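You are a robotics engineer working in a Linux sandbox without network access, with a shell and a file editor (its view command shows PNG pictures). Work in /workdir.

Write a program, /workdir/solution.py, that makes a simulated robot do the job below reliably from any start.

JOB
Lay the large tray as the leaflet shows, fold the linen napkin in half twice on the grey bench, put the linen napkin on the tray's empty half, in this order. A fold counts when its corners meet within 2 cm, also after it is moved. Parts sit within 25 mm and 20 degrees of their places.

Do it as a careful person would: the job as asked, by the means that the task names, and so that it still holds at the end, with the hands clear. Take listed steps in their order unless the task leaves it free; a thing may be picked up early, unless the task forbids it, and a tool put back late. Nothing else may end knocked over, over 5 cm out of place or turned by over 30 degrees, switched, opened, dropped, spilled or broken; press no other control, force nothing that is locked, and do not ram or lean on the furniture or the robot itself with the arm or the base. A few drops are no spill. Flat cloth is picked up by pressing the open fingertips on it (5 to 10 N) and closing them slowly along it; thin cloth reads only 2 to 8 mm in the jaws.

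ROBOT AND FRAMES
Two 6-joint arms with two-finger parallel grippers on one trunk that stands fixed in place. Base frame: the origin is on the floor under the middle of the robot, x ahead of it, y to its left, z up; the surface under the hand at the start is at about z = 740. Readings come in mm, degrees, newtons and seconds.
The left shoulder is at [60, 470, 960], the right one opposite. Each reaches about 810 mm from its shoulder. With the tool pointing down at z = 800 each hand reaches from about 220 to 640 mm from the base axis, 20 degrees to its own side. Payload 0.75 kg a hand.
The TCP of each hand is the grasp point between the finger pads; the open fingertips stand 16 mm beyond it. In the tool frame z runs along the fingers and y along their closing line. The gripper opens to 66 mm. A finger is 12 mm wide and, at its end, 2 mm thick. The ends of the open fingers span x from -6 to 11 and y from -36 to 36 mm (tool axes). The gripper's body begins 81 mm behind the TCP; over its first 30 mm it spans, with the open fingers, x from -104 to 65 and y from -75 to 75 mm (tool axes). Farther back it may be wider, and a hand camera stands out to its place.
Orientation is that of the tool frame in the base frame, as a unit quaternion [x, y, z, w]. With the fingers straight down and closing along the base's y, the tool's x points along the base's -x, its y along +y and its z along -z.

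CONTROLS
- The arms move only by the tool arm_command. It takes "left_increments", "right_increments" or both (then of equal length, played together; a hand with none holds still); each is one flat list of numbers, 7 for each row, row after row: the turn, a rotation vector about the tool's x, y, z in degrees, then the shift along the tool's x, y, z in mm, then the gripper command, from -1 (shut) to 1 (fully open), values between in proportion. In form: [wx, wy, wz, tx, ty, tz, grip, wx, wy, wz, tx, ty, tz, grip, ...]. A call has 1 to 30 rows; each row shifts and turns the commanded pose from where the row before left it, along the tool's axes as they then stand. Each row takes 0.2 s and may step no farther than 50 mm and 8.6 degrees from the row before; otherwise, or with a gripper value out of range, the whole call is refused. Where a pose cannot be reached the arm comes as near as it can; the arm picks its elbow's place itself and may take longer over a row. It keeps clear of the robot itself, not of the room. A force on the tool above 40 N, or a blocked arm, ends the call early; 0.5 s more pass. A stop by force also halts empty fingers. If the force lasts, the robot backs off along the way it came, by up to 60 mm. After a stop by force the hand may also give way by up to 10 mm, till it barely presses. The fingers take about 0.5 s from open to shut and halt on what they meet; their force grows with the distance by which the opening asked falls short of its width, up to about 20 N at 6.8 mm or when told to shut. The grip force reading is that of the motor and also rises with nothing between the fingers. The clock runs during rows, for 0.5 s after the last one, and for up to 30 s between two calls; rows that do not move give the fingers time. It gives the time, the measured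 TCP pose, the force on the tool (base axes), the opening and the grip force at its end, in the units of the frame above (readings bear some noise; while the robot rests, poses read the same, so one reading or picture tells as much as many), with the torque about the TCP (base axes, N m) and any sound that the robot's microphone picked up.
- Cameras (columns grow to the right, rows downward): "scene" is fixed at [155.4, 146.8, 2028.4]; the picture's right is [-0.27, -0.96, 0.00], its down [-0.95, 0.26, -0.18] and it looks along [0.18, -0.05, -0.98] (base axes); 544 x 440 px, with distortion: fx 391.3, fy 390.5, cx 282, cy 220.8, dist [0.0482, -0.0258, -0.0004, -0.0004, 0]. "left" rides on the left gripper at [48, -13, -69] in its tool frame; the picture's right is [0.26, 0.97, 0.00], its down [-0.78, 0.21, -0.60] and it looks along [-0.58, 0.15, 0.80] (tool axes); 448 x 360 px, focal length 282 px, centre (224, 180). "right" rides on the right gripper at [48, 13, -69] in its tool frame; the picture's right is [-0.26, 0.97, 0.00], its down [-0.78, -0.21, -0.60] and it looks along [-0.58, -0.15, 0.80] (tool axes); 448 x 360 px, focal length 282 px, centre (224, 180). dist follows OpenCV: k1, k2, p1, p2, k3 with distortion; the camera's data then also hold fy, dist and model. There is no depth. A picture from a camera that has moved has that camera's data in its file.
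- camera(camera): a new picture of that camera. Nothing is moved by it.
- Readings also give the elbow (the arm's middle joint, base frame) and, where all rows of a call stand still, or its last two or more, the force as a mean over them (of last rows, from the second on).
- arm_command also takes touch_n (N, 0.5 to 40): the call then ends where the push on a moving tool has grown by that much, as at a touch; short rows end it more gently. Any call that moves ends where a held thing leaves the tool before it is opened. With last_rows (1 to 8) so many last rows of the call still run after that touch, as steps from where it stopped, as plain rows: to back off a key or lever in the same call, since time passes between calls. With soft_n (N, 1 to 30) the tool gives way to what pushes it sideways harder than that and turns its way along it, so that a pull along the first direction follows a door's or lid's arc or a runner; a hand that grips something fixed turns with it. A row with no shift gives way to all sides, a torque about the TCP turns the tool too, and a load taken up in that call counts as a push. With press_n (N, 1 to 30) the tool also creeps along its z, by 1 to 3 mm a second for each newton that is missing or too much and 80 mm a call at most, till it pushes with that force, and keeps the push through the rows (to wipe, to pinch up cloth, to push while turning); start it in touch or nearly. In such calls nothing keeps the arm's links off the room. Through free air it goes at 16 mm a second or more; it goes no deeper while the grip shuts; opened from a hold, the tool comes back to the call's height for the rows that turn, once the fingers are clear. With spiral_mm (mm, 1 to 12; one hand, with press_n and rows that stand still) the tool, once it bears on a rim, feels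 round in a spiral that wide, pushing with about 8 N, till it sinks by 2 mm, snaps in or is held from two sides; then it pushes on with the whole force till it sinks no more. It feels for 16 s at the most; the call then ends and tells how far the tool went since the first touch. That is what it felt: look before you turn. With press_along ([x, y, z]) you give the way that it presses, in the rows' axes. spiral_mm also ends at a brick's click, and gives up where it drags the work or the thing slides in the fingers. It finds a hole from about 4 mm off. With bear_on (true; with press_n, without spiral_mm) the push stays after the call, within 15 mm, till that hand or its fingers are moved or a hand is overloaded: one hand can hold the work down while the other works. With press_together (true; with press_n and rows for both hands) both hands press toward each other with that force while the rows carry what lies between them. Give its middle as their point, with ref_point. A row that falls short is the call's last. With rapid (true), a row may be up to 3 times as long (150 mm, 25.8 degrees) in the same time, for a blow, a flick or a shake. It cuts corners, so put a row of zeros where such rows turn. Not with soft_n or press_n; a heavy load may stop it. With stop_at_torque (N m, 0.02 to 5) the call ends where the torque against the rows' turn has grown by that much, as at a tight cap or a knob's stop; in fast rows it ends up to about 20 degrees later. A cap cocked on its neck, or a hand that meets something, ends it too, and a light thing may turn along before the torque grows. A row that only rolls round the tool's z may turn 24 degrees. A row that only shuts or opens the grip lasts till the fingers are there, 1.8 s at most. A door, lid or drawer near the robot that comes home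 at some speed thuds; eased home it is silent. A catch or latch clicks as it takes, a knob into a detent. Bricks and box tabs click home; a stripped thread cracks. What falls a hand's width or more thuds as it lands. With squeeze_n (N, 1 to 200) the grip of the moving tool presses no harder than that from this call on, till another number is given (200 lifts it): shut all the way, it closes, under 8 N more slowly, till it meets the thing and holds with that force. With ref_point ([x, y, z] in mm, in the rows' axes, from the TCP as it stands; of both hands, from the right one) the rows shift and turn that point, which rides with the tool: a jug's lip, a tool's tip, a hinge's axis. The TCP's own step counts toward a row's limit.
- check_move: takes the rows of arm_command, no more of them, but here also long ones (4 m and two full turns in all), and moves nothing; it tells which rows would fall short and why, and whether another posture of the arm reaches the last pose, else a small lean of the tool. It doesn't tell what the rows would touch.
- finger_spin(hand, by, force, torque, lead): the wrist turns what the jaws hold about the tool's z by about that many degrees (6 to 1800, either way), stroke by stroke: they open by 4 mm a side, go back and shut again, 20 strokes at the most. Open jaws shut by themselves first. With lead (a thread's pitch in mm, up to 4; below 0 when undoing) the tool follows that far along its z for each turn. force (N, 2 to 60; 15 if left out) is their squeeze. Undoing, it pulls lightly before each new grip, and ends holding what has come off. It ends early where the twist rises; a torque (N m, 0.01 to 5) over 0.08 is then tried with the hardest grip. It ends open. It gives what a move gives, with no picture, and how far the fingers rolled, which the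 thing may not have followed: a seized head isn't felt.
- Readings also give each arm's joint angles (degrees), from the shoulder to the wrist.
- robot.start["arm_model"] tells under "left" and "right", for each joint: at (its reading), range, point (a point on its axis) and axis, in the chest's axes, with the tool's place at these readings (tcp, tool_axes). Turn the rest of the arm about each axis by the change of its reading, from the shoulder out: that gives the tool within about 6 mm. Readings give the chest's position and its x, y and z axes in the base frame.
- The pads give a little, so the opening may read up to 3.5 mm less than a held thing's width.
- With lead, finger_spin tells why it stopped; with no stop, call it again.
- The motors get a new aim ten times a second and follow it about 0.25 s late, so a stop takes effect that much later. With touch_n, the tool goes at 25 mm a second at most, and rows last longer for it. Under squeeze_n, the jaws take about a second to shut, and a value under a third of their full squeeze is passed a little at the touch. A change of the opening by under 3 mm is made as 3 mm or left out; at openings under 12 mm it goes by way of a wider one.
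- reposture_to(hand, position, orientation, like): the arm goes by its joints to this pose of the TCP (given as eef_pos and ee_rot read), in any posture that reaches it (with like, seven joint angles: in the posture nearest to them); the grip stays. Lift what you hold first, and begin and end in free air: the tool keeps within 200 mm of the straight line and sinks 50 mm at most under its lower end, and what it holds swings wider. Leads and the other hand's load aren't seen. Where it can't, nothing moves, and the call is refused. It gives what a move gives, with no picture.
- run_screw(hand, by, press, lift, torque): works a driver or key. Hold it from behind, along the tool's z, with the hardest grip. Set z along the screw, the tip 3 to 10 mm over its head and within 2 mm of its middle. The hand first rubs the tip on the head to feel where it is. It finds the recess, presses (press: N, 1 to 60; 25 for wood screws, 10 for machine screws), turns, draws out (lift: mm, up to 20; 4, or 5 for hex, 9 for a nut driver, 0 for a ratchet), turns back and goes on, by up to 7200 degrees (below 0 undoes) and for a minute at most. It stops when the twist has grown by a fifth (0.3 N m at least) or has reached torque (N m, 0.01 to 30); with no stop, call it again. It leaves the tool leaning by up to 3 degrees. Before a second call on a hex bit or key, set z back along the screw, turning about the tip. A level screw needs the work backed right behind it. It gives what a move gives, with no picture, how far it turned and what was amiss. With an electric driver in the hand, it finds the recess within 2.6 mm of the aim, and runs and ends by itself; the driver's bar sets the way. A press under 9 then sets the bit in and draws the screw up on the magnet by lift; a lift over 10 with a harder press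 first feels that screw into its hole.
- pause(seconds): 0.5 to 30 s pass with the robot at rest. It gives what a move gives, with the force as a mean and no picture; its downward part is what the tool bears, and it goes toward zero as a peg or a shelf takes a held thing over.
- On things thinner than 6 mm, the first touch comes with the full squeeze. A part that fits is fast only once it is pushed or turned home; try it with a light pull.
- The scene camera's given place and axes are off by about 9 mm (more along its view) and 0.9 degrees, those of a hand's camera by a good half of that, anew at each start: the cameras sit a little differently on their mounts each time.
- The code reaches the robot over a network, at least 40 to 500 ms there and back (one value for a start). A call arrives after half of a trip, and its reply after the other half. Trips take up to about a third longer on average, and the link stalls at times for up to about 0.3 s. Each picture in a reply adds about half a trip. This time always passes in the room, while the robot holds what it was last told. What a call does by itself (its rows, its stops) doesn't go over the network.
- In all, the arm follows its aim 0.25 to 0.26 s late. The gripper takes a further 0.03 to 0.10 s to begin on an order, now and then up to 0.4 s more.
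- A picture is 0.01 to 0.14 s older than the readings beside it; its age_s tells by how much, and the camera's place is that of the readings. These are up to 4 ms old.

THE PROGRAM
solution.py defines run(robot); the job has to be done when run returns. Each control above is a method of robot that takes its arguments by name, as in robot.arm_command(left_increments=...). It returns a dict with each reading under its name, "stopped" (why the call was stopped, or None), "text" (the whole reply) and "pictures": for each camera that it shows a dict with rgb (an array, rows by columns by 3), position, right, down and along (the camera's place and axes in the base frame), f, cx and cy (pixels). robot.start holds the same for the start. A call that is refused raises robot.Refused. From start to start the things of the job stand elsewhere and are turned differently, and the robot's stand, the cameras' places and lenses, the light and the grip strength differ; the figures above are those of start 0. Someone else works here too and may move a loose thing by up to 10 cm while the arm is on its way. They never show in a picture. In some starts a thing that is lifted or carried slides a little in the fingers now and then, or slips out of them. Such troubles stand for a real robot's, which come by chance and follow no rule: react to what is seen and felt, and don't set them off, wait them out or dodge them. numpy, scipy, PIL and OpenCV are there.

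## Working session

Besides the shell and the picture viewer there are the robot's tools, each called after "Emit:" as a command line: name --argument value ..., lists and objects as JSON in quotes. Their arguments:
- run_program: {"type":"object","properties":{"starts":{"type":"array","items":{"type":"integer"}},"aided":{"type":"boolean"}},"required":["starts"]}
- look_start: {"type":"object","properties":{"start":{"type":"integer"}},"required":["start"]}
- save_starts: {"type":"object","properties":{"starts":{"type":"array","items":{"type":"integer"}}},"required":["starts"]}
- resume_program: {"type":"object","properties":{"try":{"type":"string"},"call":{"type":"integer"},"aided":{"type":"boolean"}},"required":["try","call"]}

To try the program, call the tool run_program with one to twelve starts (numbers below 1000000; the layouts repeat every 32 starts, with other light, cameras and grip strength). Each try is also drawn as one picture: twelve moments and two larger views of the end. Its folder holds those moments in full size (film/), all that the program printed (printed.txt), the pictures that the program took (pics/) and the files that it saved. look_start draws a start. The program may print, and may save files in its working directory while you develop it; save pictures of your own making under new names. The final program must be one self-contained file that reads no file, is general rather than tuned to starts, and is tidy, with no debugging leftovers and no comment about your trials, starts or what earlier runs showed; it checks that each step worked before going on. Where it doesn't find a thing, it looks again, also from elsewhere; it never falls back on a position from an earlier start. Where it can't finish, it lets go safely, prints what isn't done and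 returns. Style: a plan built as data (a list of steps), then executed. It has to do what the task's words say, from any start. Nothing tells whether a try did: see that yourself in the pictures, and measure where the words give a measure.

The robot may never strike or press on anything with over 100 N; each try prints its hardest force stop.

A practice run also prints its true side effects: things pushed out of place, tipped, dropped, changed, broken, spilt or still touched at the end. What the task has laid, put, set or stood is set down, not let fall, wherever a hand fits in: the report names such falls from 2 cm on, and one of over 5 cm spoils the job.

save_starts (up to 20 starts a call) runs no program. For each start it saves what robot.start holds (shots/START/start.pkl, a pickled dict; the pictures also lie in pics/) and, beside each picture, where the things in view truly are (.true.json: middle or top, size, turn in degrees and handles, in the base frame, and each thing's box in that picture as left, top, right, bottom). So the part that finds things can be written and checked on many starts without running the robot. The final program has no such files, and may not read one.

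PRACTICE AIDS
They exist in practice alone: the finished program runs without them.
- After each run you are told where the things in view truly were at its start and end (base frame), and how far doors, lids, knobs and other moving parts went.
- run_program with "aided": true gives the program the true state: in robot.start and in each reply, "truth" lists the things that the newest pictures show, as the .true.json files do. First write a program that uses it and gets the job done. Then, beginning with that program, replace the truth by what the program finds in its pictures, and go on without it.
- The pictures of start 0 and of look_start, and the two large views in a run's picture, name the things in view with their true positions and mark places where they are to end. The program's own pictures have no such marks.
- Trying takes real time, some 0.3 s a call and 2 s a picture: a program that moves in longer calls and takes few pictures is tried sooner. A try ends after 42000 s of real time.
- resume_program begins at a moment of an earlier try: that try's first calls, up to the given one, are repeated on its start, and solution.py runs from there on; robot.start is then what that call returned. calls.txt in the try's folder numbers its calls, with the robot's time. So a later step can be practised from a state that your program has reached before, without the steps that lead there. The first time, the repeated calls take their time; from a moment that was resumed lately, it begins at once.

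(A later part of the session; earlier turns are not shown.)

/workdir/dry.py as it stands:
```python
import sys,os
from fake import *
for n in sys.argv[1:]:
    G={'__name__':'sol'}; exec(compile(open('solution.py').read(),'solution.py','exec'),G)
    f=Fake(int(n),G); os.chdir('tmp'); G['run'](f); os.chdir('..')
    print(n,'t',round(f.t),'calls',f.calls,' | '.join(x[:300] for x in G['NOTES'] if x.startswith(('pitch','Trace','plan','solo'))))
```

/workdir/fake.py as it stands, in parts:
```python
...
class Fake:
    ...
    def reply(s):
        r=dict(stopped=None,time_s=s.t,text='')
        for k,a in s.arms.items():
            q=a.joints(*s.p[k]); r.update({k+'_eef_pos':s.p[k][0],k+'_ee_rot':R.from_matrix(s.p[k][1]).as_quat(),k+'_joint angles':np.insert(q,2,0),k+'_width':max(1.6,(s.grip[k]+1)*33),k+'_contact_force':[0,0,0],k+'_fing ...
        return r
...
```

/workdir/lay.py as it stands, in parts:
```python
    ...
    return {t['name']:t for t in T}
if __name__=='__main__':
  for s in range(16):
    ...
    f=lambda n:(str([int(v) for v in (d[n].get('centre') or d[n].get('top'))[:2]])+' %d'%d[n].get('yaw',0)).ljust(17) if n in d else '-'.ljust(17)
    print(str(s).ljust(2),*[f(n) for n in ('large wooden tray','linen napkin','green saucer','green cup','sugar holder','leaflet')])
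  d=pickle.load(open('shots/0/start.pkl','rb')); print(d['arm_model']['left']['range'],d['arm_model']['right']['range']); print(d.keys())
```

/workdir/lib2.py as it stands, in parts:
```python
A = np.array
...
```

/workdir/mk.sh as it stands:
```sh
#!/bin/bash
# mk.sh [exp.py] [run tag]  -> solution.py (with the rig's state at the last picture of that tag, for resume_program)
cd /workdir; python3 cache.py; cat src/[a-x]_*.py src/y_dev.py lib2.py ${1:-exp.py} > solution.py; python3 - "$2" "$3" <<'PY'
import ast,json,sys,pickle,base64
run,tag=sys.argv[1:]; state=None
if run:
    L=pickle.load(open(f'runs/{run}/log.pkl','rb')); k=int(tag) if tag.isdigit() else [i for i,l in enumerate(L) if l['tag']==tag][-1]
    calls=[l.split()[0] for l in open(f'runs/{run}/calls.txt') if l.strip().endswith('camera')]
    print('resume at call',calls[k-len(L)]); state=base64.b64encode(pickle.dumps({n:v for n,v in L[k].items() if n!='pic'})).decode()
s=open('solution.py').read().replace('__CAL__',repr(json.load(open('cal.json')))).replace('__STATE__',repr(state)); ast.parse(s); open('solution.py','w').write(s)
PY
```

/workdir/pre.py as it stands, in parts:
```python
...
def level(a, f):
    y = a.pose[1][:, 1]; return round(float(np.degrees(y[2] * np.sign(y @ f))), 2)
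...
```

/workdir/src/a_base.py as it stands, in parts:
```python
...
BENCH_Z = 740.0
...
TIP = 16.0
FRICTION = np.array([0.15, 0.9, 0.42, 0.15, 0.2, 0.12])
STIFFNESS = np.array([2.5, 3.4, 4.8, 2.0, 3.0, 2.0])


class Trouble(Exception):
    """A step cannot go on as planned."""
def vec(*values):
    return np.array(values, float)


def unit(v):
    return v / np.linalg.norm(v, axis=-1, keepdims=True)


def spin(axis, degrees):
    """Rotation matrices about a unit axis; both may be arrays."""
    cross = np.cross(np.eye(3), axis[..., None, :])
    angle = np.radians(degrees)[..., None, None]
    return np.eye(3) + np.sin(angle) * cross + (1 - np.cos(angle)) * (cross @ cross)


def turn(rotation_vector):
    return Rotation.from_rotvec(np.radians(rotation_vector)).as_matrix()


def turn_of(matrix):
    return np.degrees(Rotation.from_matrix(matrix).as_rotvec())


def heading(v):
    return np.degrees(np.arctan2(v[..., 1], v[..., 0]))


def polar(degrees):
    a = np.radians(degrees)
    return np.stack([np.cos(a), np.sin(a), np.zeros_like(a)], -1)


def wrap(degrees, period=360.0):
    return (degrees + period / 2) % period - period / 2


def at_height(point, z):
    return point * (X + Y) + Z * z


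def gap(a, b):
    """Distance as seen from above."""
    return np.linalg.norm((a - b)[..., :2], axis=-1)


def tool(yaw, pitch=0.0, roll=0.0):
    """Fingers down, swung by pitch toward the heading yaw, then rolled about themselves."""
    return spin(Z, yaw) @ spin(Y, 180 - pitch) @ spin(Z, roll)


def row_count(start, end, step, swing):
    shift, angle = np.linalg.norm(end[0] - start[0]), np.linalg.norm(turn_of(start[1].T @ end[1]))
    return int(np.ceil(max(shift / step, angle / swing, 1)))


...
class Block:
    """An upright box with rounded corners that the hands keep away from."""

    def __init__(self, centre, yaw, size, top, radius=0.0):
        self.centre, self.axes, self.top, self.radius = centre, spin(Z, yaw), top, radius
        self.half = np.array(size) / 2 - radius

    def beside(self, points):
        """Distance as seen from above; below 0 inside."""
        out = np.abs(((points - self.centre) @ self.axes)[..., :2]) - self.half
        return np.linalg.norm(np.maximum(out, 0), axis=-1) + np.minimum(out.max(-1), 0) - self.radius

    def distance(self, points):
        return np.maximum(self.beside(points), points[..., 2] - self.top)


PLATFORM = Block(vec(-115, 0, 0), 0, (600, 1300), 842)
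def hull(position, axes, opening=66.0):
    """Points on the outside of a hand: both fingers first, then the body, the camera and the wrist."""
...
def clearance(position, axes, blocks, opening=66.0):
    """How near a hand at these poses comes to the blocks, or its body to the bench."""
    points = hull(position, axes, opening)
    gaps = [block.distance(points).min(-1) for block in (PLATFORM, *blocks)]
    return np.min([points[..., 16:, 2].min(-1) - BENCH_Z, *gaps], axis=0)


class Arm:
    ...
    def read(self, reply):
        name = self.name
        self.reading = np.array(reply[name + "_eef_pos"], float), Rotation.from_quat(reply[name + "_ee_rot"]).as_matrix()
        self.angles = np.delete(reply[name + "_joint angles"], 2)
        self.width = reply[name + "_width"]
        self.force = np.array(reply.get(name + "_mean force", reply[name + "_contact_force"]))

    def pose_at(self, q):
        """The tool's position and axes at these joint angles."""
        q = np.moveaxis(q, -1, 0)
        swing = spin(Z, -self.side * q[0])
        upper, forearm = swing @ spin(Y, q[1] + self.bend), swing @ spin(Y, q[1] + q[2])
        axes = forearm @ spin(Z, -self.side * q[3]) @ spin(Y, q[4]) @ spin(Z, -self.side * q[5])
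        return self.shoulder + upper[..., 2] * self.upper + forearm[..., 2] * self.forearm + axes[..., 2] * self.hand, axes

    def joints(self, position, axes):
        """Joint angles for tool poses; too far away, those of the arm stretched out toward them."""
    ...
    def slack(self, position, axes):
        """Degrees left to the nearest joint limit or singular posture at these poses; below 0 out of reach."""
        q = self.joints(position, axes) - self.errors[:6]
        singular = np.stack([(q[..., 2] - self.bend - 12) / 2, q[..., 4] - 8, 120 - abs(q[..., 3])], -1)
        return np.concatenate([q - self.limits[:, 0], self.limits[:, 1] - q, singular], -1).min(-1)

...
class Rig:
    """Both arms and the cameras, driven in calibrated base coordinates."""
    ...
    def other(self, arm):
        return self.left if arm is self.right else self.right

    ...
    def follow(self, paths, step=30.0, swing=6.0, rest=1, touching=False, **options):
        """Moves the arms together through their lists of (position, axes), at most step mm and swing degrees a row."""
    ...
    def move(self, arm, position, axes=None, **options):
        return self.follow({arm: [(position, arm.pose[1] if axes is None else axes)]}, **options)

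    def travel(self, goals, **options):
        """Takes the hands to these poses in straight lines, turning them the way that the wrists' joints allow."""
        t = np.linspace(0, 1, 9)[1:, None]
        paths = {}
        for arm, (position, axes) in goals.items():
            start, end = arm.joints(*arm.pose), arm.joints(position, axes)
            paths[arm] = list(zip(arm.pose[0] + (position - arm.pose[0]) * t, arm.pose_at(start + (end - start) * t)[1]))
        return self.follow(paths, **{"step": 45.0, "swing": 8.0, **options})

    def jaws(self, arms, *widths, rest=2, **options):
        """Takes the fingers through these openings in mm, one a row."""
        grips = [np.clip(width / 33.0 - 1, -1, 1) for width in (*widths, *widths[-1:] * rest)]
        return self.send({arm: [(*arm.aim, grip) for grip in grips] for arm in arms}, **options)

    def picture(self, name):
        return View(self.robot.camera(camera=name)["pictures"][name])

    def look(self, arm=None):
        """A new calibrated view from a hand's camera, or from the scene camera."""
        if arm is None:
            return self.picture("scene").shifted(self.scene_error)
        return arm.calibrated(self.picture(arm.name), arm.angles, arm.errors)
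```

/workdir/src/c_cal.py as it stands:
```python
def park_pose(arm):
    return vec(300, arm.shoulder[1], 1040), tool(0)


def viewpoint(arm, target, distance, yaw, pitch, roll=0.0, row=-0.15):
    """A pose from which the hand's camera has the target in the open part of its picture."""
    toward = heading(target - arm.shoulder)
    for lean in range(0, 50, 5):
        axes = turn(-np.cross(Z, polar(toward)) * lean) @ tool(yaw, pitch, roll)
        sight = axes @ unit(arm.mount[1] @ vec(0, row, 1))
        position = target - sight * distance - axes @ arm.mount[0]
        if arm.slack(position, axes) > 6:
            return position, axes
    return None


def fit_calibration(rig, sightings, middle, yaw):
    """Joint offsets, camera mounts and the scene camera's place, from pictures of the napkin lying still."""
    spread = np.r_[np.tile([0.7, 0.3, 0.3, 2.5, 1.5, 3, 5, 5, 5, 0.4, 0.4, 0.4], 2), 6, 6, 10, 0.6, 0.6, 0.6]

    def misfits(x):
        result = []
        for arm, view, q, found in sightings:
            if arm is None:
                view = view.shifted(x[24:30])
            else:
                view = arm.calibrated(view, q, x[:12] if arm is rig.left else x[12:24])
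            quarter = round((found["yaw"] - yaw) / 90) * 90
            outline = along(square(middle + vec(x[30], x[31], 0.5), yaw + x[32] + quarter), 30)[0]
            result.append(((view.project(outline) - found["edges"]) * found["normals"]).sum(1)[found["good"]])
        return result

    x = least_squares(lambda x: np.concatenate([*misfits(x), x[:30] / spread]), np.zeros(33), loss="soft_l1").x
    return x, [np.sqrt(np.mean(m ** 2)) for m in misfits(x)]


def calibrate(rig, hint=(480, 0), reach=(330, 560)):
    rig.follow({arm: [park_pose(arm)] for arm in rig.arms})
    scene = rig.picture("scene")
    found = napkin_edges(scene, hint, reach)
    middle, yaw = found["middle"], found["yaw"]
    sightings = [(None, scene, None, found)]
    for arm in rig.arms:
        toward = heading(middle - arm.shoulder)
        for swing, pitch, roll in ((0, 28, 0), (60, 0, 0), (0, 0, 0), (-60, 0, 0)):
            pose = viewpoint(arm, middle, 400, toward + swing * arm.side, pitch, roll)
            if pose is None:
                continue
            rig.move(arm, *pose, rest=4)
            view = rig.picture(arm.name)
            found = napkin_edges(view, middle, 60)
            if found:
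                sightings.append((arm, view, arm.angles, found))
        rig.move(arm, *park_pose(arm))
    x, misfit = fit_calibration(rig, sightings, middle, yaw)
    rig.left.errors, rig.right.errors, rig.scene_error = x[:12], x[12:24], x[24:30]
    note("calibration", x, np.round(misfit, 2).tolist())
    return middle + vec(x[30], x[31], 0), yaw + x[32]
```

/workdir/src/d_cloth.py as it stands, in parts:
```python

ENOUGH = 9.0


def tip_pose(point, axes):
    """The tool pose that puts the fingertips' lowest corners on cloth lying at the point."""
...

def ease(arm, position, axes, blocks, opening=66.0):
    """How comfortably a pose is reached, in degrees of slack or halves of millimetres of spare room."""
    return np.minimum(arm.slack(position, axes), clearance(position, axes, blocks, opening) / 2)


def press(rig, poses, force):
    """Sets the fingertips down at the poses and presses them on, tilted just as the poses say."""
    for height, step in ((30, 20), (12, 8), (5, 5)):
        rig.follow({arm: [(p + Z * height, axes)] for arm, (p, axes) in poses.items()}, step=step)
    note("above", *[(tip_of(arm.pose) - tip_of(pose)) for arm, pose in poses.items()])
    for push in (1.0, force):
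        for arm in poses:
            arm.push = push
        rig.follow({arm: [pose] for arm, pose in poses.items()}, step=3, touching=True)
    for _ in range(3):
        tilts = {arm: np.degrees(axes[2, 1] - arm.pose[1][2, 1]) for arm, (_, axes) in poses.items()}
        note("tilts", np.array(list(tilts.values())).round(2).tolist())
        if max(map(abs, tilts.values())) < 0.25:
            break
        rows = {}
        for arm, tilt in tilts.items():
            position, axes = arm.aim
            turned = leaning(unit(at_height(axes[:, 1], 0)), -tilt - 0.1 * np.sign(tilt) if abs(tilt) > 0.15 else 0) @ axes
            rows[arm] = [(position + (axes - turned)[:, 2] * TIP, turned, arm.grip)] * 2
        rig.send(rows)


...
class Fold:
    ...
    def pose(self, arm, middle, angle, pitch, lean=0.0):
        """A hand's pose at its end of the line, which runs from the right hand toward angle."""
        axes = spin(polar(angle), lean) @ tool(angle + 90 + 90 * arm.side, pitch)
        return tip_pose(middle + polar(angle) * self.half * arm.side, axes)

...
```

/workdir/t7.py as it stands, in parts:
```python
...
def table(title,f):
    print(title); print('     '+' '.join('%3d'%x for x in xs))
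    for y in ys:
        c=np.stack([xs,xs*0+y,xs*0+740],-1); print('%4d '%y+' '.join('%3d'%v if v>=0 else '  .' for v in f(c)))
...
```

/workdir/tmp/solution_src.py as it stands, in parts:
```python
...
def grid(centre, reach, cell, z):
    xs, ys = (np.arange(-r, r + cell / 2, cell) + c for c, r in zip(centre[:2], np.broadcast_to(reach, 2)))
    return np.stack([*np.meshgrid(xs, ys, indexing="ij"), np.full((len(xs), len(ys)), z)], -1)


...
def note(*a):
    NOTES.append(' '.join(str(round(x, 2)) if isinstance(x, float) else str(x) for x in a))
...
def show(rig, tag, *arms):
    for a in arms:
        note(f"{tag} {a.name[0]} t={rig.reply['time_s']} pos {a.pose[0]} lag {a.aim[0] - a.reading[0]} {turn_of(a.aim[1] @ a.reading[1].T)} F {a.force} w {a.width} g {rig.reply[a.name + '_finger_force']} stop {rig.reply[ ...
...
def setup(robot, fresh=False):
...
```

View /workdir/tmp/a.png

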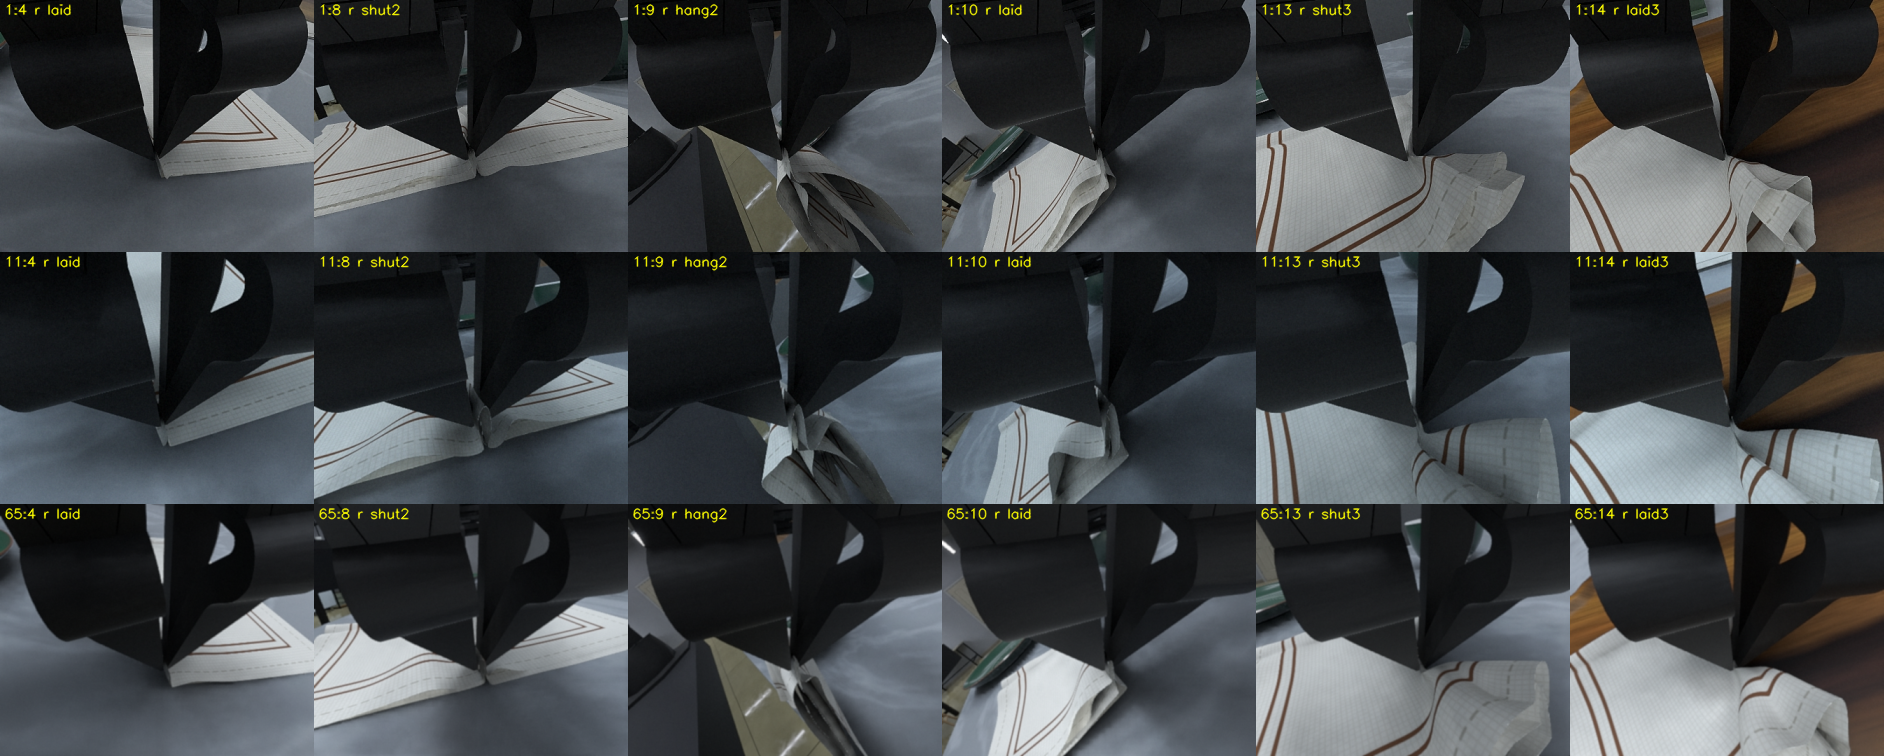

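```bash
cd /workdir && cp -r src src_027 && cp exp.py exp27.py && python3 - <<'E'
s=open('src/a_base.py').read()
s=s.replace('''STIFFNESS = np.array([2.5, 3.4, 4.8, 2.0, 3.0, 2.0])
''','''STIFFNESS = np.array([2.5, 3.4, 4.8, 2.0, 3.0, 2.0])
ENOUGH = 9.0
''')
s=s.replace('''def row_count(start''','''def combos(*ranges):
    """Every combination of the values, as one flat array for each range."""
    return [v.ravel() for v in np.meshgrid(*[np.array(r, float) for r in ranges], indexing="ij")]


def row_count(start''')
s=s.replace('''    def __init__(self, centre, yaw, size, top, radius=0.0):
        self.centre, self.axes, self.top, self.radius = centre, spin(Z, yaw), top, radius
        self.half = np.array(size) / 2 - radius
''','''    def __init__(self, centre, yaw, size, top, radius=0.0, hollow=False):
        self.centre, self.axes, self.top, self.radius = centre, spin(Z, yaw), top, radius
        self.half, self.hollow = np.array(size) / 2 - radius, hollow
''')
s=s.replace('''    """How near a hand at these poses comes to the blocks, or its body to the bench."""
    points = hull(position, axes, opening)
    gaps = [block.distance(points).min(-1) for block in (PLATFORM, *blocks)]
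    return np.min([points[..., 16:, 2].min(-1) - BENCH_Z, *gaps], axis=0)
''','''    """How near a hand at these poses comes to the blocks; the fingers may reach the bench and into hollow blocks."""
    points = hull(position, axes, opening)
    body = points[..., 16:, :]
    gaps = [block.distance(body if block.hollow else points).min(-1) for block in (PLATFORM, *blocks)]
    return np.min([body[..., 2].min(-1) - BENCH_Z, *gaps], axis=0)


def ease(arm, position, axes, blocks, opening=66.0):
    """How comfortably poses are reached, in degrees of slack or halves of millimetres of spare room."""
    return np.minimum(arm.slack(position, axes), clearance(position, axes, blocks, opening) / 2)
''')
old=s[s.index('    def travel(self'):s.index('    def jaws(self')]
s=s.replace(old,'''    def travel(self, goals, blocks=(), rest=1):
        """Swings the hands through free air to these poses, arching over what is in the way."""
        t = np.linspace(0, 1, 13)[1:, None]
        arches = np.sqrt(4 * t * (1 - t)) * vec(0, -1, 0, 0, 0, 0) * vec(0, 6, 12, 20, 30)[:, None, None]
        paths = {}
        for arm, goal in goals.items():
            start, end = arm.joints(*arm.pose), arm.joints(*goal)
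            positions, axes = arm.pose_at(start + (end - start) * t + arches)
            room = np.minimum(clearance(positions, axes, blocks), positions[..., 2] - BENCH_Z - TIP)[:, :-1].min(1)
            best = np.argmax(np.minimum(room, 35) - np.arange(len(room)))
            paths[arm] = list(zip(positions[best], axes[best]))
        return self.follow(paths, step=45.0, swing=8.0, rest=rest)

''')
open('src/a_base.py','w').write(s)
s=open('src/d_cloth.py').read()
s=s.replace("\nENOUGH = 9.0\n\n","")
old=s[s.index('def ease(arm'):s.index('def press(')]
s=s.replace(old,'')
open('src/d_cloth.py','w').write(s)
E
cat > src/e_dishes.py <<'E'


def in_frame(poses, centre, yaw):
    """Takes poses from the own frame of a thing at this place into the base frame."""
    frame = spin(Z, yaw)
    return centre + (frame @ poses[0][..., None])[..., 0], frame @ poses[1]


def stages(*poses):
    """Joins the hover, near, hold and lifted poses of some holds, which are given by their fingertips."""
    tips, axes = (np.stack(np.broadcast_arrays(*part), 1) for part in zip(*poses))
    return tips - axes[..., 2] * TIP, axes


class Thing:
    """Something on the bench: the middle of its foot and its heading, once it has been seen."""

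    centre, yaw, rounding = None, 0.0, 0.0

    def blocks(self):
        return [Block(self.centre, self.yaw, self.size, self.centre[2] + self.height, self.rounding)]


class Leaflet(Thing):
    name, size, height = "leaflet", (195, 420), 265

    def blocks(self):
        ahead = polar(self.yaw)
        return [Block(self.centre + ahead * 24 * k, self.yaw, (195 - 48 * k, 420), BENCH_Z + 67 * (k + 1)) for k in range(4)]


class Tray(Thing):
    name, size, height, rounding, floor = "tray", (266, 381), 16, 70, 8

    def blocks(self):
        return [Block(self.centre, self.yaw, self.size, self.centre[2] + self.height, self.rounding, hollow=True)]

    def spot(self, right, back):
        """A point on the tray's floor, given from its middle."""
        return self.centre + spin(Z, self.yaw) @ vec(back, -right, self.floor)


class Saucer(Thing):
    name, size, height, rounding, well = "saucer", (153, 153), 21, 76, 4
    opening, parting, squeeze, widths, symmetry = 30, 30, 200, (1, 16), 30

    def holds(self, laid=False):
        """One finger slides in under the rim; once lifted, the hand swings down so that the saucer hangs level."""
        around, roll = combos(range(0, 360, 15), (-90, 90))
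        out, axes = polar(around), tool(around + 180, 50, roll)
        tips = out * 54.5 + Z * 15.5
        return stages((tips + out * 50 + Z * 55, axes), (tips + out * 17 + Z, axes), (tips, axes),
                      (tips + Z * 42, tool(around + 180, 64, roll))), np.zeros(len(around))


class Cup(Thing):
    name, size, height, rounding = "cup", (104, 104), 63, 52
    opening, parting, squeeze, widths, symmetry = 36, 24, 200, (1, 12), 360

    def blocks(self):
        return [*super().blocks(), Block(self.centre + polar(self.yaw) * 65, self.yaw, (40, 14), self.centre[2] + 56, 7)]

    def holds(self, laid=False):
        """The wall is pinched just under the rim, away from the handle."""
        around, roll, skew = combos(range(45, 316, 15), (-90, 90), (-36, -18, 0, 18, 36))
        axes = tool(around + 180, 13, roll) @ spin(Y, skew)
        fingers = axes[..., 2]
        tips = polar(around) * 47.5 + Z * 55 + fingers * TIP
        return stages((tips - fingers * 75, axes), (tips - fingers * 32, axes), (tips, axes), (tips + Z * 33, axes)), -np.abs(skew) / 18


class Holder(Thing):
    name, size, height = "sugar holder", (40, 64), 24


class Sachet(Thing):
    """Its heading runs through its face while it stands in the holder, and along its length once it lies."""

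    name, size, standing = "sugar sachet", (72, 50), True
    opening, parting, squeeze, widths, symmetry = 66, 58, 5, (42, 54), 180

    def blocks(self):
        if self.standing:
            return [Block(self.centre, self.yaw, (6, 50), self.centre[2] + 77)]
        return [Block(self.centre, self.yaw, self.size, self.centre[2] + 5, hollow=True)]

    def holds(self, laid=False):
        """It is held by its side edges near one end, so that it can swing flat between the fingertips."""
        end, roll, pitch, lean = combos((0, 180), (0, 180), (5, 15, 25, 35), (25, 35))
        if self.standing and not laid:
            axes = tool(end, pitch, roll)
            tips, lift = Z * 63 + axes[..., 2] * 6, 28
        else:
            axes = tool(end, -lean, roll)
            tips, lift = polar(end) * 19 + Z * 4.5, 45
        fingers = axes[..., 2]
        return stages((tips - fingers * 75, axes), (tips - fingers * 30, axes), (tips, axes), (tips + Z * lift, axes)), (pitch + lean) / 20 - 3


class Transfer:
    """One hand's way of taking a thing to a place."""

    def __init__(self, arm, thing, goal, yaws, blocks):
        self.arm, self.thing, self.goal, self.start = arm, thing, goal, (thing.centre, thing.yaw)
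        (taken, liking), (laid, _) = thing.holds(), thing.holds(laid=True)
        taking, putting = in_frame(taken, *self.start), in_frame(laid, goal, yaws[:, None, None])
        ends = np.minimum(ease(arm, *taking, blocks, thing.opening).min(-1), ease(arm, *putting, blocks, thing.parting).min(-1))
        turns = wrap(yaws - thing.yaw)
        merit = np.minimum(ends, ENOUGH) + liking - np.abs(turns)[:, None] / 120
        pick, detour, bulge = combos(np.argsort(-merit, axis=None)[:40], (0, 1), (0, -70, 70, -140, 140))
        yaw, hold = np.unravel_index(pick.astype(int), merit.shape)
        turns = turns[yaw] - 360 * detour * np.sign(turns[yaw])
        t = np.linspace(0, 1, 13)[:, None, None]
        across = np.cross(Z, polar(heading(goal - thing.centre)))
        centres = thing.centre + (goal - thing.centre) * t + across * bulge[:, None] * 4 * t * (1 - t)
        lifted, lowered = [[part[hold, 3] for part in poses] for poses in (taken, laid)]
        swing = turn_of(np.swapaxes(lifted[1], 1, 2) @ lowered[1])
        way = in_frame((lifted[0] + (lowered[0] - lifted[0]) * t, lifted[1] @ np.array([turn(swing * share) for share in t])),
                       centres, thing.yaw + turns * t[..., 0])
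        room = [(block.beside(centres[2:-2]).min(0) - thing.size[1] / 2) / 2 for block in blocks if block.top > goal[2] + 25]
        smooth = np.abs(np.diff(arm.joints(*way), axis=0)).max((0, 2)) < 45
        eases = np.where(smooth, np.min([ends[yaw, hold], ease(arm, *way, blocks, thing.parting).min(0), *room], axis=0), -99)
        best = np.argmax(np.minimum(eases, ENOUGH) + liking[hold] - np.abs(turns) / 120 - np.abs(bulge) / 100)
        self.ease, self.yaw = eases[best], yaws[yaw[best]]
        self.taking = list(zip(*[part[hold[best]] for part in taking]))
        self.way = list(zip(*[part[:, best] for part in way]))
        self.putting = list(zip(*[part[yaw[best], hold[best]] for part in putting]))

    def run(self, rig):
        """Goes on from the hover pose; whatever happens, it ends with an empty hand above the bench."""
        arm, thing = self.arm, self.thing
        (hover, near, hold, lifted), (clear, away, laid, lowered) = self.taking, self.putting
        stopped = rig.follow({arm: [hover, near]}, step=20) or rig.follow({arm: [hold]}, step=7)
        if not stopped:
            rig.jaws([arm], 0, rest=4, squeeze_n=thing.squeeze)
        snap(rig, "shut", arm.name); show(rig, "shut", arm)
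        if stopped or not thing.widths[0] < arm.width < thing.widths[1]:
            return self.let_go(rig, near, hover)
        stopped = rig.follow({arm: [lifted]}, step=9, swing=3, rest=0)
        stopped = stopped or rig.follow({arm: self.way[1:]}, step=22, swing=5)
        snap(rig, "over", arm.name); show(rig, "over", arm)
        if not stopped:
            rig.follow({arm: [laid]}, step=7, swing=2.5, rest=2)
            snap(rig, "down", arm.name); show(rig, "down", arm)
            thing.centre, thing.yaw, thing.standing = self.goal, self.yaw, False
            return self.let_go(rig, away, clear)
        position, axes = arm.pose
        return self.let_go(rig, (position - axes[:, 2] * 25, axes), (position - axes[:, 2] * 50 + Z * 30, axes))

    def let_go(self, rig, *poses):
        rig.jaws([self.arm], self.thing.parting, squeeze_n=200)
        rig.follow({self.arm: poses[:1]}, step=8, rest=0)
        rig.follow({self.arm: poses[1:]}, step=20, rest=0)


def plan_transfer(table, thing, goal, yaw):
    """The transfer that takes a thing to its goal or, where no hand reaches both, to a spot where the other takes over."""
    rig, blocks = table.rig, table.blocks(thing)
    yaws = yaw + np.arange(0, 360, thing.symmetry)
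    giver, taker = (min(rig.arms, key=lambda arm: gap(arm.shoulder, point)) for point in (thing.centre, goal))
    best = Transfer(taker, thing, goal, yaws, blocks)
    if best.ease > 5:
        return best
    rating, handed = best.ease, copy.copy(thing)
    for spot in table.free_spots(thing)[:4]:
        for turned in thing.yaw + np.arange(0, 360, 45):
            handed.centre, handed.yaw, handed.standing = spot, turned, False
            first = Transfer(giver, thing, spot, vec(turned), blocks)
            if first.ease > rating:
                both = min(first.ease, Transfer(taker, handed, goal, yaws, blocks).ease, ENOUGH) - abs(wrap(turned - thing.yaw)) / 90
                if both > rating:
                    best, rating = first, both
        if rating > 5:
            break
    if best.ease < 1:
        raise Trouble(f"no hand can take the {thing.name} from where it is")
    return best


def bring(table, thing, place):
    """Sets a thing at the (centre, yaw) that place() gives, and corrects it till it is seen to sit there."""
    rig = table.rig
    for attempt in range(9):
        table.locate(thing)
        goal, yaw = place()
        off, askew = gap(thing.centre, goal), abs(wrap(thing.yaw - yaw, thing.symmetry)) * (thing.symmetry > 90)
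        note("bring", thing.name, thing.centre, thing.yaw, "goal", goal, "off", off, askew)
        if off < 11 and askew < 12:
            return
        for _ in range(3):
            transfer = plan_transfer(table, thing, goal, yaw)
            note("plan", thing.name, transfer.arm.name, transfer.goal, transfer.yaw, "ease", transfer.ease, "tool", transfer.taking[2][1][:, 2].round(2).tolist(), transfer.putting[2][1][:, 2].round(2).tolist())
            table.send(transfer.arm, transfer.taking[0], thing.opening)
            TAG[0] = "hover " + thing.name
            if not table.see(thing, rig.look(transfer.arm), 120):
                break
            if gap(thing.centre, transfer.start[0]) < 4:
                transfer.run(rig)
                break
    raise Trouble(f"the {thing.name} does not sit at its place")
E
cat > src/f_table.py <<'E'


class Table:
    """What is known about the bench and the things on it, and the ways of looking at them."""

    def __init__(self, rig):
        self.rig = rig
        self.things = Tray(), Leaflet(), Saucer(), Cup(), Sachet(), Holder()
        self.tray, self.leaflet, self.saucer, self.cup, self.sachet, self.holder = self.things
        self.napkin, self.front = None, 250.0

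    def blocks(self, but=None):
        return [block for thing in self.things if thing is not but and thing.centre is not None for block in thing.blocks()]

    def free_spots(self, thing):
        """Spots between the arms that have room for the thing, the handiest first."""
        spots = grid((430, 0), (140, 240), 20.0, BENCH_Z).reshape(-1, 3)
        radius = thing.size[0] / 2 + 25 * (thing is self.cup)
        room = np.min([spots[:, 0] - self.front, *[block.beside(spots) for block in self.blocks(thing)]], axis=0) - radius
        reach = np.max([gap(spots, arm.shoulder) for arm in self.rig.arms], axis=0)
        merit = np.minimum(room, 60) - np.abs(reach - 600) / 3
        chosen = []
        for index in np.argsort(-merit):
            if room[index] > 8 and all(gap(spots[index], spot) > 70 for spot in chosen):
                chosen.append(spots[index])
        return chosen

    def park(self, *arms):
        away = {arm: park_pose(arm) for arm in arms if np.linalg.norm(arm.pose[0] - park_pose(arm)[0]) > 30}
        if away:
            self.rig.travel(away, self.blocks(), rest=0)

    def send(self, arm, pose, opening=66):
        """Takes one hand to a pose in free air, with the other one out of its way."""
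        self.park(self.rig.other(arm))
        arm.grip = opening / 33 - 1
        if self.rig.travel({arm: pose}, self.blocks(), rest=3):
            raise Trouble(f"the {arm.name} hand met something on its way")

    def look_at(self, point, swing=0, distance=260):
        """A view of the point from the hand that is to work there."""
        arm = self.rig.right if gap(point, self.rig.right.shoulder) < 700 else self.rig.left
        self.send(arm, viewpoint(arm, point, self.blocks(), distance, swing))
        return self.rig.look(arm)

    def locate(self, thing):
        TAG[0] = "locate " + thing.name
        if not self.see(thing, self.look_at(thing.centre + Z * 25), 130):
            raise Trouble(f"the {thing.name} is not to be seen")
E
python3 - <<'E'
s=open('/workdir/src/c_cal.py').read()
old=s[s.index('def viewpoint('):s.index('def fit_calibration')]
s=s.replace(old,'''def viewpoint(arm, target, blocks, distance, swing=0.0, pitch=0.0):
    """A pose from which the hand's camera has the target in the open part of its picture."""
    toward = heading(target - arm.shoulder)
    turned, lean, farther = combos((0, -20, 20, -40, 40), range(-25, 50, 5), (0, 50, 100))
    axes = spin(np.cross(Z, polar(toward)), -lean) @ tool(toward + swing + turned, pitch)
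    position = target - axes @ unit(arm.mount[1] @ vec(0, -0.15, 1)) * (distance + farther[:, None]) - axes @ arm.mount[0]
    eases = np.minimum(ease(arm, position, axes, blocks) - 3, (position[:, 2] - BENCH_Z - 60) / 4)
    best = np.argmax(np.minimum(eases, ENOUGH) - np.abs(turned) / 20 - np.abs(lean) / 10 - farther / 25)
    return position[best], axes[best]


''')
s=s.replace('''            pose = viewpoint(arm, middle, 400, toward + swing * arm.side, pitch, roll)
            if pose is None:
                continue
            rig.move(arm, *pose, rest=4)
''','''            rig.travel({arm: viewpoint(arm, middle, (), 400, swing * arm.side, pitch)}, rest=4)
''').replace("        toward = heading(middle - arm.shoulder)\n        for swing, pitch, roll in ((0, 28, 0), (60, 0, 0), (0, 0, 0), (-60, 0, 0)):","        for swing, pitch in ((0, 28), (60, 0), (0, 0), (-60, 0)):")
s=s.replace("        rig.move(arm, *park_pose(arm))\n","        rig.travel({arm: park_pose(arm)})\n").replace("rig.follow({arm: [park_pose(arm)] for arm in rig.arms})","rig.travel({arm: park_pose(arm) for arm in rig.arms})")
open('/workdir/src/c_cal.py','w').write(s)
E
cat > exp.py <<'E'
NAMES = {'tray': 'large wooden tray', 'saucer': 'green saucer', 'cup': 'green cup'}
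def true_see(self, th, view=None, reach=0, truth=None):
    if __name__ == 'sol' and th.centre is not None: return True
    t = thing(truth or self.rig.truth, NAMES.get(th.name, th.name))
    if not t: note('unseen', th.name); return th.centre is not None
    c, yaw = A(t['centre']), t['yaw']; z = t['foot_top_z'][0]
    if th.name == 'cup': yaw = heading(A(t['handles'][0]) - c) if 'handles' in t else yaw; c = c - polar(yaw) * CUP_OFF
    elif th.name == 'sugar sachet':
        th.standing = t['tilt'] > 45 and t['tilt'] < 135; yaw += 90; z = 740 if th.standing else z
    elif th.name != 'saucer': yaw += 90
    th.centre, th.yaw = at_height(c, z), wrap(yaw); return True
CUP_OFF = 0
Table.see = true_see
_snap = snap
def snap(rig, tag, *cams):
    _snap(rig, tag, *cams)
    if CURRENT:
        t = thing(rig.truth, CURRENT[0]); note('REL', tag, t and [t[k] for k in ('centre', 'yaw', 'tilt', 'foot_top_z')])
CURRENT = []
@dev
def run(robot):
    rig = setup(robot); table = Table(rig)
    table.park(*rig.arms); snap(rig, 'start', 'scene')
    for th in table.things:
        true_see(table, th) or true_see(table, th, truth=robot.start['truth'])
    if table.tray.centre is None: table.tray.centre = A([440, -365, 740.])
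    table.front = table.tray.centre[0] - 190
    table.locate(table.tray); tray = table.tray
    for th, place in ((table.saucer, lambda: (tray.spot(88, 33), 0)), (table.cup, lambda: (table.saucer.centre + Z * 4, tray.yaw + 180)), (table.sachet, lambda: (tray.spot(84, -81), tray.yaw + 90))):
        CURRENT[:] = [NAMES.get(th.name, th.name)]
        try: bring(table, th, place)
        except Trouble as e: note('TROUBLE', e)
        note('RESULT', th.name, rig.reply['time_s'])
    TAG[0] = 'final'; table.look_at(tray.centre, 0, 350); table.park(*rig.arms); snap(rig, 'final', 'scene')
E
./mk.sh && time python3 dry.py 0 1 3 5 11 | cut -c1-1500
```

```text
Still running in the background as job /tmp/bash_jobs.1000/166f2c8e4d5e (pid 10352).
```

```bash
cd /workdir; ls src; cat /tmp/bash_jobs.1000/166f2c8e4d5e/rc 2>/dev/null; cat /tmp/bash_jobs.1000/166f2c8e4d5e/stdout | cut -c1-1200; cat /tmp/bash_jobs.1000/166f2c8e4d5e/stderr | tail; ps aux | grep -E "dry.py|python" | head
```

```text
a_base.py
b_see.py
c_cal.py
d_cloth.py
e_dishes.py
f_table.py
y_dev.py
0
0 t 275 calls 128 plan saucer left [430.   0. 740.] -85.0 ease 10.2 tool [-0.32, -0.69, -0.64] [-0.32, -0.69, -0.64] | plan saucer right [ 423. -503.  748.] 270 ease 8.64 tool [-0.07, 0.76, -0.64] [0.0, 0.77, -0.64] | plan cup left [430.   0. 740.] 117.38 ease 22.91 tool [0.21, -0.07, -0.97] [0.21, -0.07, -0.97] | plan cup right [ 423. -503.  752.] 180.0 ease 9.52 tool [0.22, 0.05, -0.97] [0.06, 0.22, -0.97] | plan sugar sachet right [430.   0. 740.] 12.0 ease 13.26 tool [-0.09, -0.02, -1.0] [0.56, 0.12, -0.82] | plan sugar sachet right [430.   0. 740.] 12.0 ease 13.26 tool [-0.09, -0.02, -1.0] [0.56, 0.12, -0.82] | plan sugar sachet right [430.   0. 740.] 12.0 ease 13.26 tool [-0.09, -0.02, -1.0] [0.56, 0.12, -0.82] |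 plan sugar sachet right [430.   0. 740.] 12.0 ease 13.26 tool [-0.09, -0.02, -1.0] [0.56, 0.12, -0.82] | plan sugar sachet right [430.   0. 740.] 12.0 ease 13.26 tool [-0.09, -0.02, -1.0] [0.56, 0.12, -0.82] | plan sugar sachet right [430.   0. 740.] 12.0 ease 13.26 tool [-0.09, -0.02, -1.0] [0.56, 0.12, -0.82] | plan sugar sachet right [430.   0. 740.] 12.0 ease 13.26 tool [-0.09, -0.02, -1.0] [0.56, 0.12, -0.82] | plan sugar sachet right [430.   0. 740.] 12.0 ease 
1 t 282 calls 129 plan saucer left [430.   0. 740.] -117.0 ease 10.2 tool [-0.16, -0.75, -0.64] [-0.16, -0.75, -0.64] | plan saucer right [ 473. -503.  748.] 240 ease 8.64 tool [-0.04, 0.76, -0.64] [0.0, 0.77, -0.64] | plan cup left [430.   0. 740.] 31.43 ease 16.08 tool [0.01, -0.22, -0.97] [0.01, -0.22, -0.97] | plan cup right [ 473. -503.  752.] 180.0 ease 9.52 tool [0.16, 0.16, -0.97] [-0.22, -0.06, -0.97] | plan sugar sachet right [ 359. -499.  748.] 90.0 ease 3.27 tool [0.57, -0.05, -0.82] [-0.0, -0.57, -0.82] | plan sugar sachet right [ 359. -499.  748.] 90.0 ease 3.27 tool [0.57, -0.05, -0.82] [-0.0, -0.57, -0.82] | plan sugar sachet right [ 359. -499.  748.] 90.0 ease 3.27 tool [0.57, -0.05, -0.82] [-0.0, -0.57, -0.82] | plan sugar sachet right [ 359. -499.  748.] 90.0 ease 3.27 tool [0.57, -0.05, -0.82] [-0.0, -0.57, -0.82] | plan sugar sachet right [ 359. -499.  748.] 90.0 ease 3.27 tool [0.57, -0.05, -0.82] [-0.0, -0.57, -0.82] | plan sugar sachet right [ 359. -499.  748.] 90.0 ease 3.27 tool [0.57, -0.05, -0.82] [-0.0, -0.57, -0.82] | plan sugar sachet right [ 359. -499.  748.] 90.0 ease 3.27 tool [0.57, -0.05, -0.82] [-0.0, -0.57, -0.82] | plan sugar sachet right [ 35
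call 22 right slack -3.1 dq 10 [396. 149. 797.]
3 t 143 calls 57 plan saucer left [390. 220. 740.] 99.0 ease 10.2 tool [0.12, -0.76, -0.64] [0.12, -0.76, -0.64] | plan saucer right [ 423. -253.  748.] 120 ease 2.7 tool [0.08, 0.76, -0.64] [-0.2, 0.74, -0.64] | plan cup left [350. 160. 740.] 132.46 ease 11.71 tool [0.22, -0.01, -0.97] [0.22, -0.01, -0.97] | plan cup right [ 423. -253.  752.] 180.0 ease 8.15 tool [0.26, 0.28, -0.93] [-0.03, 0.37, -0.93]
5 t 267 calls 127 plan saucer left [370.  40. 740.] 16.0 ease 10.2 tool [-0.37, -0.67, -0.64] [-0.37, -0.67, -0.64] | plan saucer right [ 423. -453.  748.] 30 ease 8.64 tool [-0.21, 0.74, -0.64] [-0.38, 0.66, -0.64] | plan cup left [430.   0. 740.] 46.27 ease 10.66 tool [0.06, -0.22, -0.97] [0.06, -0.22, -0.97] | plan cup right [ 423. -453.  752.] 180.0 ease 9.52 tool [0.11, 0.2, -0.97] [-0.22, -0.06, -0.97] | plan sugar sachet right [ 309. -449.  748.] 90.0 ease 3.17 tool [0.52, 0.23, -0.82] [-0.0, -0.57, -0.82] | plan sugar sachet right [ 309. -449.  748.] 90.0 ease 3.17 tool [0.52, 0.23, -0.82] [-0.0, -0.57, -0.82] | plan sugar sachet right [ 309. -449.  748.] 90.0 ease 3.17 tool [0.52, 0.23, -0.82] [-0.0, -0.57, -0.82] | plan sugar sachet right [ 309. -449.  748.] 90.0 ease 3.17 tool [0.52, 0.23, -0.82] [-0.0, -0.57, -0.82] | plan sugar sachet right [ 309. -449.  748.] 90.0 ease 3.17 tool [0.52, 0.23, -0.82] [-0.0, -0.57, -0.82] | plan sugar sachet right [ 309. -449.  748.] 90.0 ease 3.17 tool [0.52, 0.23, -0.82] [-0.0, -0.57, -0.82] | plan sugar sachet right [ 309. -449.  748.] 90.0 ease 3.17 tool [0.52, 0.23, -0.82] [-0.0, -0.57, -0.82] | plan sugar sachet right [ 309. -449. 
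11 t 278 calls 127 plan saucer left [370.  40. 740.] -84.0 ease 10.2 tool [-0.31, -0.7, -0.64] [-0.31, -0.7, -0.64] | plan saucer right [ 423. -453.  748.] 270 ease 8.64 tool [-0.27, 0.72, -0.64] [-0.2, 0.74, -0.64] | plan cup left [430.   0. 740.] -79.94 ease 11.58 tool [0.04, -0.22, -0.97] [0.04, -0.22, -0.97] | plan cup right [ 423. -453.  752.] 180.0 ease 9.52 tool [0.2, 0.1, -0.97] [0.06, -0.22, -0.97] | plan sugar sachet right [ 309. -449.  748.] 90.0 ease 3.17 tool [0.57, -0.04, -0.82] [-0.0, -0.57, -0.82] | plan sugar sachet right [ 309. -449.  748.] 90.0 ease 3.17 tool [0.57, -0.04, -0.82] [-0.0, -0.57, -0.82] | plan sugar sachet right [ 309. -449.  748.] 90.0 ease 3.17 tool [0.57, -0.04, -0.82] [-0.0, -0.57, -0.82] | plan sugar sachet right [ 309. -449.  748.] 90.0 ease 3.17 tool [0.57, -0.04, -0.82] [-0.0, -0.57, -0.82] | plan sugar sachet right [ 309. -449.  748.] 90.0 ease 3.17 tool [0.57, -0.04, -0.82] [-0.0, -0.57, -0.82] | plan sugar sachet right [ 309. -449.  748.] 90.0 ease 3.17 tool [0.57, -0.04, -0.82] [-0.0, -0.57, -0.82] | plan sugar sachet right [ 309. -449.  748.] 90.0 ease 3.17 tool [0.57, -0.04, -0.82] [-0.0, -0.57, -0.82] | plan sugar sachet right [ 309. 

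real	15m34.182s
user	14m33.122s
sys	0m53.020s
agent    10499  0.0  0.0   4324  2640 ?        S    17:59   0:00 grep -E dry.py|python
```

```bash
cd /workdir && python3 - <<'E'
s=open('src/a_base.py').read()
old=s[s.index('        out = np.abs(((points - self.centre)'):s.index('    def distance(self')]
s=s.replace(old,'''        dx, dy = points[..., 0] - self.centre[0], points[..., 1] - self.centre[1]
        u, v = (np.abs(dx * self.axes[0, k] + dy * self.axes[1, k]) - self.half[k] for k in (0, 1))
        return np.sqrt(np.maximum(u, 0) ** 2 + np.maximum(v, 0) ** 2) + np.minimum(np.maximum(u, v), 0) - self.radius

''')
old=s[s.index('    points = hull(position, axes, opening)\n    body'):s.index('def ease(')]
s=s.replace(old,'''    points = hull(position, axes, opening)
    middle, lowest = points.mean(-2), points[..., 2].min(-1)
    gaps = np.array(points[..., 16:, 2].min(-1) - BENCH_Z)
    for block in (PLATFORM, *blocks):
        near = (block.beside(middle) < 200) & (lowest < block.top + 40)
        gaps[near] = np.minimum(gaps[near], block.distance(points[near][:, 16 * block.hollow:]).min(-1))
    return gaps


''')
open('src/a_base.py','w').write(s)
E
cat > t10.py <<'E'
from dv import *
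import fake
exec(open('exp.py').read().split('@dev')[0].replace("__name__ == 'sol'","False"),globals()) if 0 else None
A=np.array
src=open('exp.py').read().split('_snap = snap')[0]; exec(src)
def table_for(n):
    f=fake.Fake(n,globals()); rig=Rig(f); rig.truth=f.start['truth']; T=Table(rig)
    for th in T.things: true_see(T,th)
    T.front=T.tray.centre[0]-190
    return T
if __name__=='__main__':
    T=table_for(int(sys.argv[1])); r=T.rig.right
    T.saucer.centre=T.tray.spot(88,33); T.cup.centre=T.saucer.centre+Z*4; T.cup.yaw=180
    th=T.sachet; B=T.blocks(th); (taken,_),(laid,_)=th.holds(),th.holds(True)
    end, roll, pitch, lean = combos((0, 180), (0, 180), (5, 15, 25, 35), (25, 35))
    tk=in_frame(taken,th.centre,th.yaw); pt=in_frame(laid,T.tray.spot(84,-81),A(90.))
    for i in range(len(end)):
        if lean[i]==25 and end[i]==0: print('take',roll[i],pitch[i],r.slack(tk[0][i],tk[1][i]),clearance(tk[0][i],tk[1][i],B),r.joints(tk[0][i,2],tk[1][i,2]))
    for i in range(len(end)):
        if pitch[i]==5: print('put',end[i],roll[i],lean[i],r.slack(pt[0][i],pt[1][i]),clearance(pt[0][i],pt[1][i],B,58),r.joints(pt[0][i,2],pt[1][i,2]),[round(b.distance(hull(pt[0][i,2],pt[1][i,2],58)).min()) for b in [PLATFORM]+B])
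E
time python3 t10.py 0; python3 t10.py 1 | grep put
```

```text
take 0.0 5.0 [24.2 25.1 25.4 24.7] [98.9 58.6 32.1 56.7] [18.5 41.9 74.  -0.7 59.1  6.8]
take 0.0 15.0 [32.4 32.1 31.4 30.9] [116.   72.8  30.4  71.8] [19.  36.3 86.1 -2.7 42.7  8.7]
take 0.0 25.0 [25.2 20.9 18.5 22.5] [168.8  85.5  28.9  77.1] [19.5 32.4 96.4 -7.1 26.5 13.2]
take 0.0 35.0 [7.8 4.4 2.8 6.7] [86.7 74.2 27.8 76.7] [ 20.1  30.3 105.1 -25.4  10.8  31.6]
take 180.0 5.0 [1.8 1.8 1.8 1.8] [85.8 66.6 32.5 64.7] [  18.5   41.9   74.    -0.7   59.1 -173.2]
take 180.0 15.0 [3.6 3.6 3.7 3.4] [111.4  74.7  31.7  67.4] [  19.    36.3   86.1   -2.7   42.7 -171.3]
take 180.0 25.0 [7.6 7.9 8.2 7.2] [169.5  84.7  31.   72.8] [  19.5   32.4   96.4   -7.1   26.5 -166.8]
take 180.0 35.0 [7.8 4.4 2.8 6.7] [139.3  74.2  30.6  72.9] [  20.1   30.3  105.1  -25.4   10.8 -148.4]
put 0.0 0.0 25.0 [41.6 35.3 29.6 37.6] [35.2 15.   5.2  6.6] [ 18.1  18.1 140.  -41.1  37.6 -35.5] [49, -6, 254, 302, 350, 398, 5, 12, 7, 179]
put 0.0 0.0 35.0 [45.2 42.1 38.2 40.6] [44.9 14.4  6.3  7.5] [ 24.6  23.3 137.2 -46.3  46.2 -25. ] [49, -7, 257, 305, 353, 401, 6, 11, 8, 174]
put 0.0 180.0 25.0 [39.9 35.3 29.6 37.6] [38.9 13.2  5.2 11. ] [ 18.1  18.1 140.  -41.1  37.6 144.5] [49, -8, 254, 302, 350, 398, 5, 9, 11, 179]
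put 0.0 180.0 35.0 [28.5 24.1 20.  28.3] [38.6 12.6  4.7 11.5] [ 24.6  23.3 137.2 -46.3  46.2 155. ] [49, -10, 257, 305, 353, 401, 5, 18, 12, 174]
put 180.0 0.0 25.0 [47.7 40.3 34.5 42.4] [29.9 11.2 -0.6 -0.6] [-29.2  20.3 135.   33.1  42.5  32.7] [49, -6, 236, 284, 332, 380, 2, 9, -1, 256]
put 180.0 0.0 35.0 [51.  48.2 43.5 46.7] [39.8 13.4  0.2  0.2] [-34.6  25.6 131.   37.1  51.5  24.7] [49, -7, 233, 281, 329, 377, 3, 10, 0, 266]
put 180.0 180.0 25.0 [34.1 30.9 27.7 34.2] [34.3 13.2  3.4  3.4] [ -29.2   20.3  135.    33.1   42.5 -147.3] [49, -8, 236, 284, 332, 380, 4, 7, 3, 249]
put 180.0 180.0 35.0 [25.6 22.5 19.7 25.6] [38.6 11.5  3.8  3.8] [ -34.6   25.6  131.    37.1   51.5 -155.3] [49, -10, 233, 281, 329, 377, 5, 12, 4, 261]
put 0.0 0.0 25.0 [46.5 38.3 33.2 40.1] [35.2 15.2  5.4  6.6] [ 15.2  22.7 129.7 -38.2  41.2 -42.7] [99, -6, 263, 311, 359, 407, 5, 12, 7, 179]
put 0.0 0.0 35.0 [50.  46.  41.4 47.2] [44.9 14.4  6.5  7.5] [ 20.8  27.2 127.2 -44.9  49.4 -32.1] [99, -7, 265, 313, 361, 409, 7, 11, 8, 178]
put 0.0 180.0 25.0 [44.5 38.3 33.2 40.1] [38.9 13.2  5.2 11. ] [ 15.2  22.7 129.7 -38.2  41.2 137.3] [99, -8, 263, 311, 359, 407, 5, 9, 11, 179]
put 0.0 180.0 35.0 [33.7 30.2 27.1 33.9] [38.6 12.7  4.7 11.5] [ 20.8  27.2 127.2 -44.9  49.4 147.9] [99, -10, 265, 313, 361, 409, 5, 18, 12, 178]
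put 180.0 0.0 25.0 [48.9 43.1 37.9 44.8] [29.9 11.2 -0.6 -0.6] [-25.   24.7 125.3  32.2  45.9  39.1] [99, -6, 253, 301, 349, 396, 2, 9, -1, 230]
put 180.0 0.0 35.0 [46.4 43.7 40.5 48.1] [39.8 13.3  0.2  0.2] [-29.9  29.5 121.6  37.6  54.6  30.9] [99, -7, 253, 301, 349, 396, 3, 10, 0, 239]
put 180.0 180.0 25.0 [39.2 36.6 34.1 39.5] [34.3 13.2  3.4  3.4] [ -25.    24.7  125.3   32.2   45.9 -140.9] [99, -8, 253, 301, 349, 396, 4, 7, 3, 230]
put 180.0 180.0 35.0 [30.8 28.2 25.9 31.1] [38.6 11.5  3.8  3.8] [ -29.9   29.5  121.6   37.6   54.6 -149.1] [99, -10, 253, 301, 349, 396, 5, 12, 4, 241]
real	0m1.571s
user	0m0.865s
sys	0m0.211s
```

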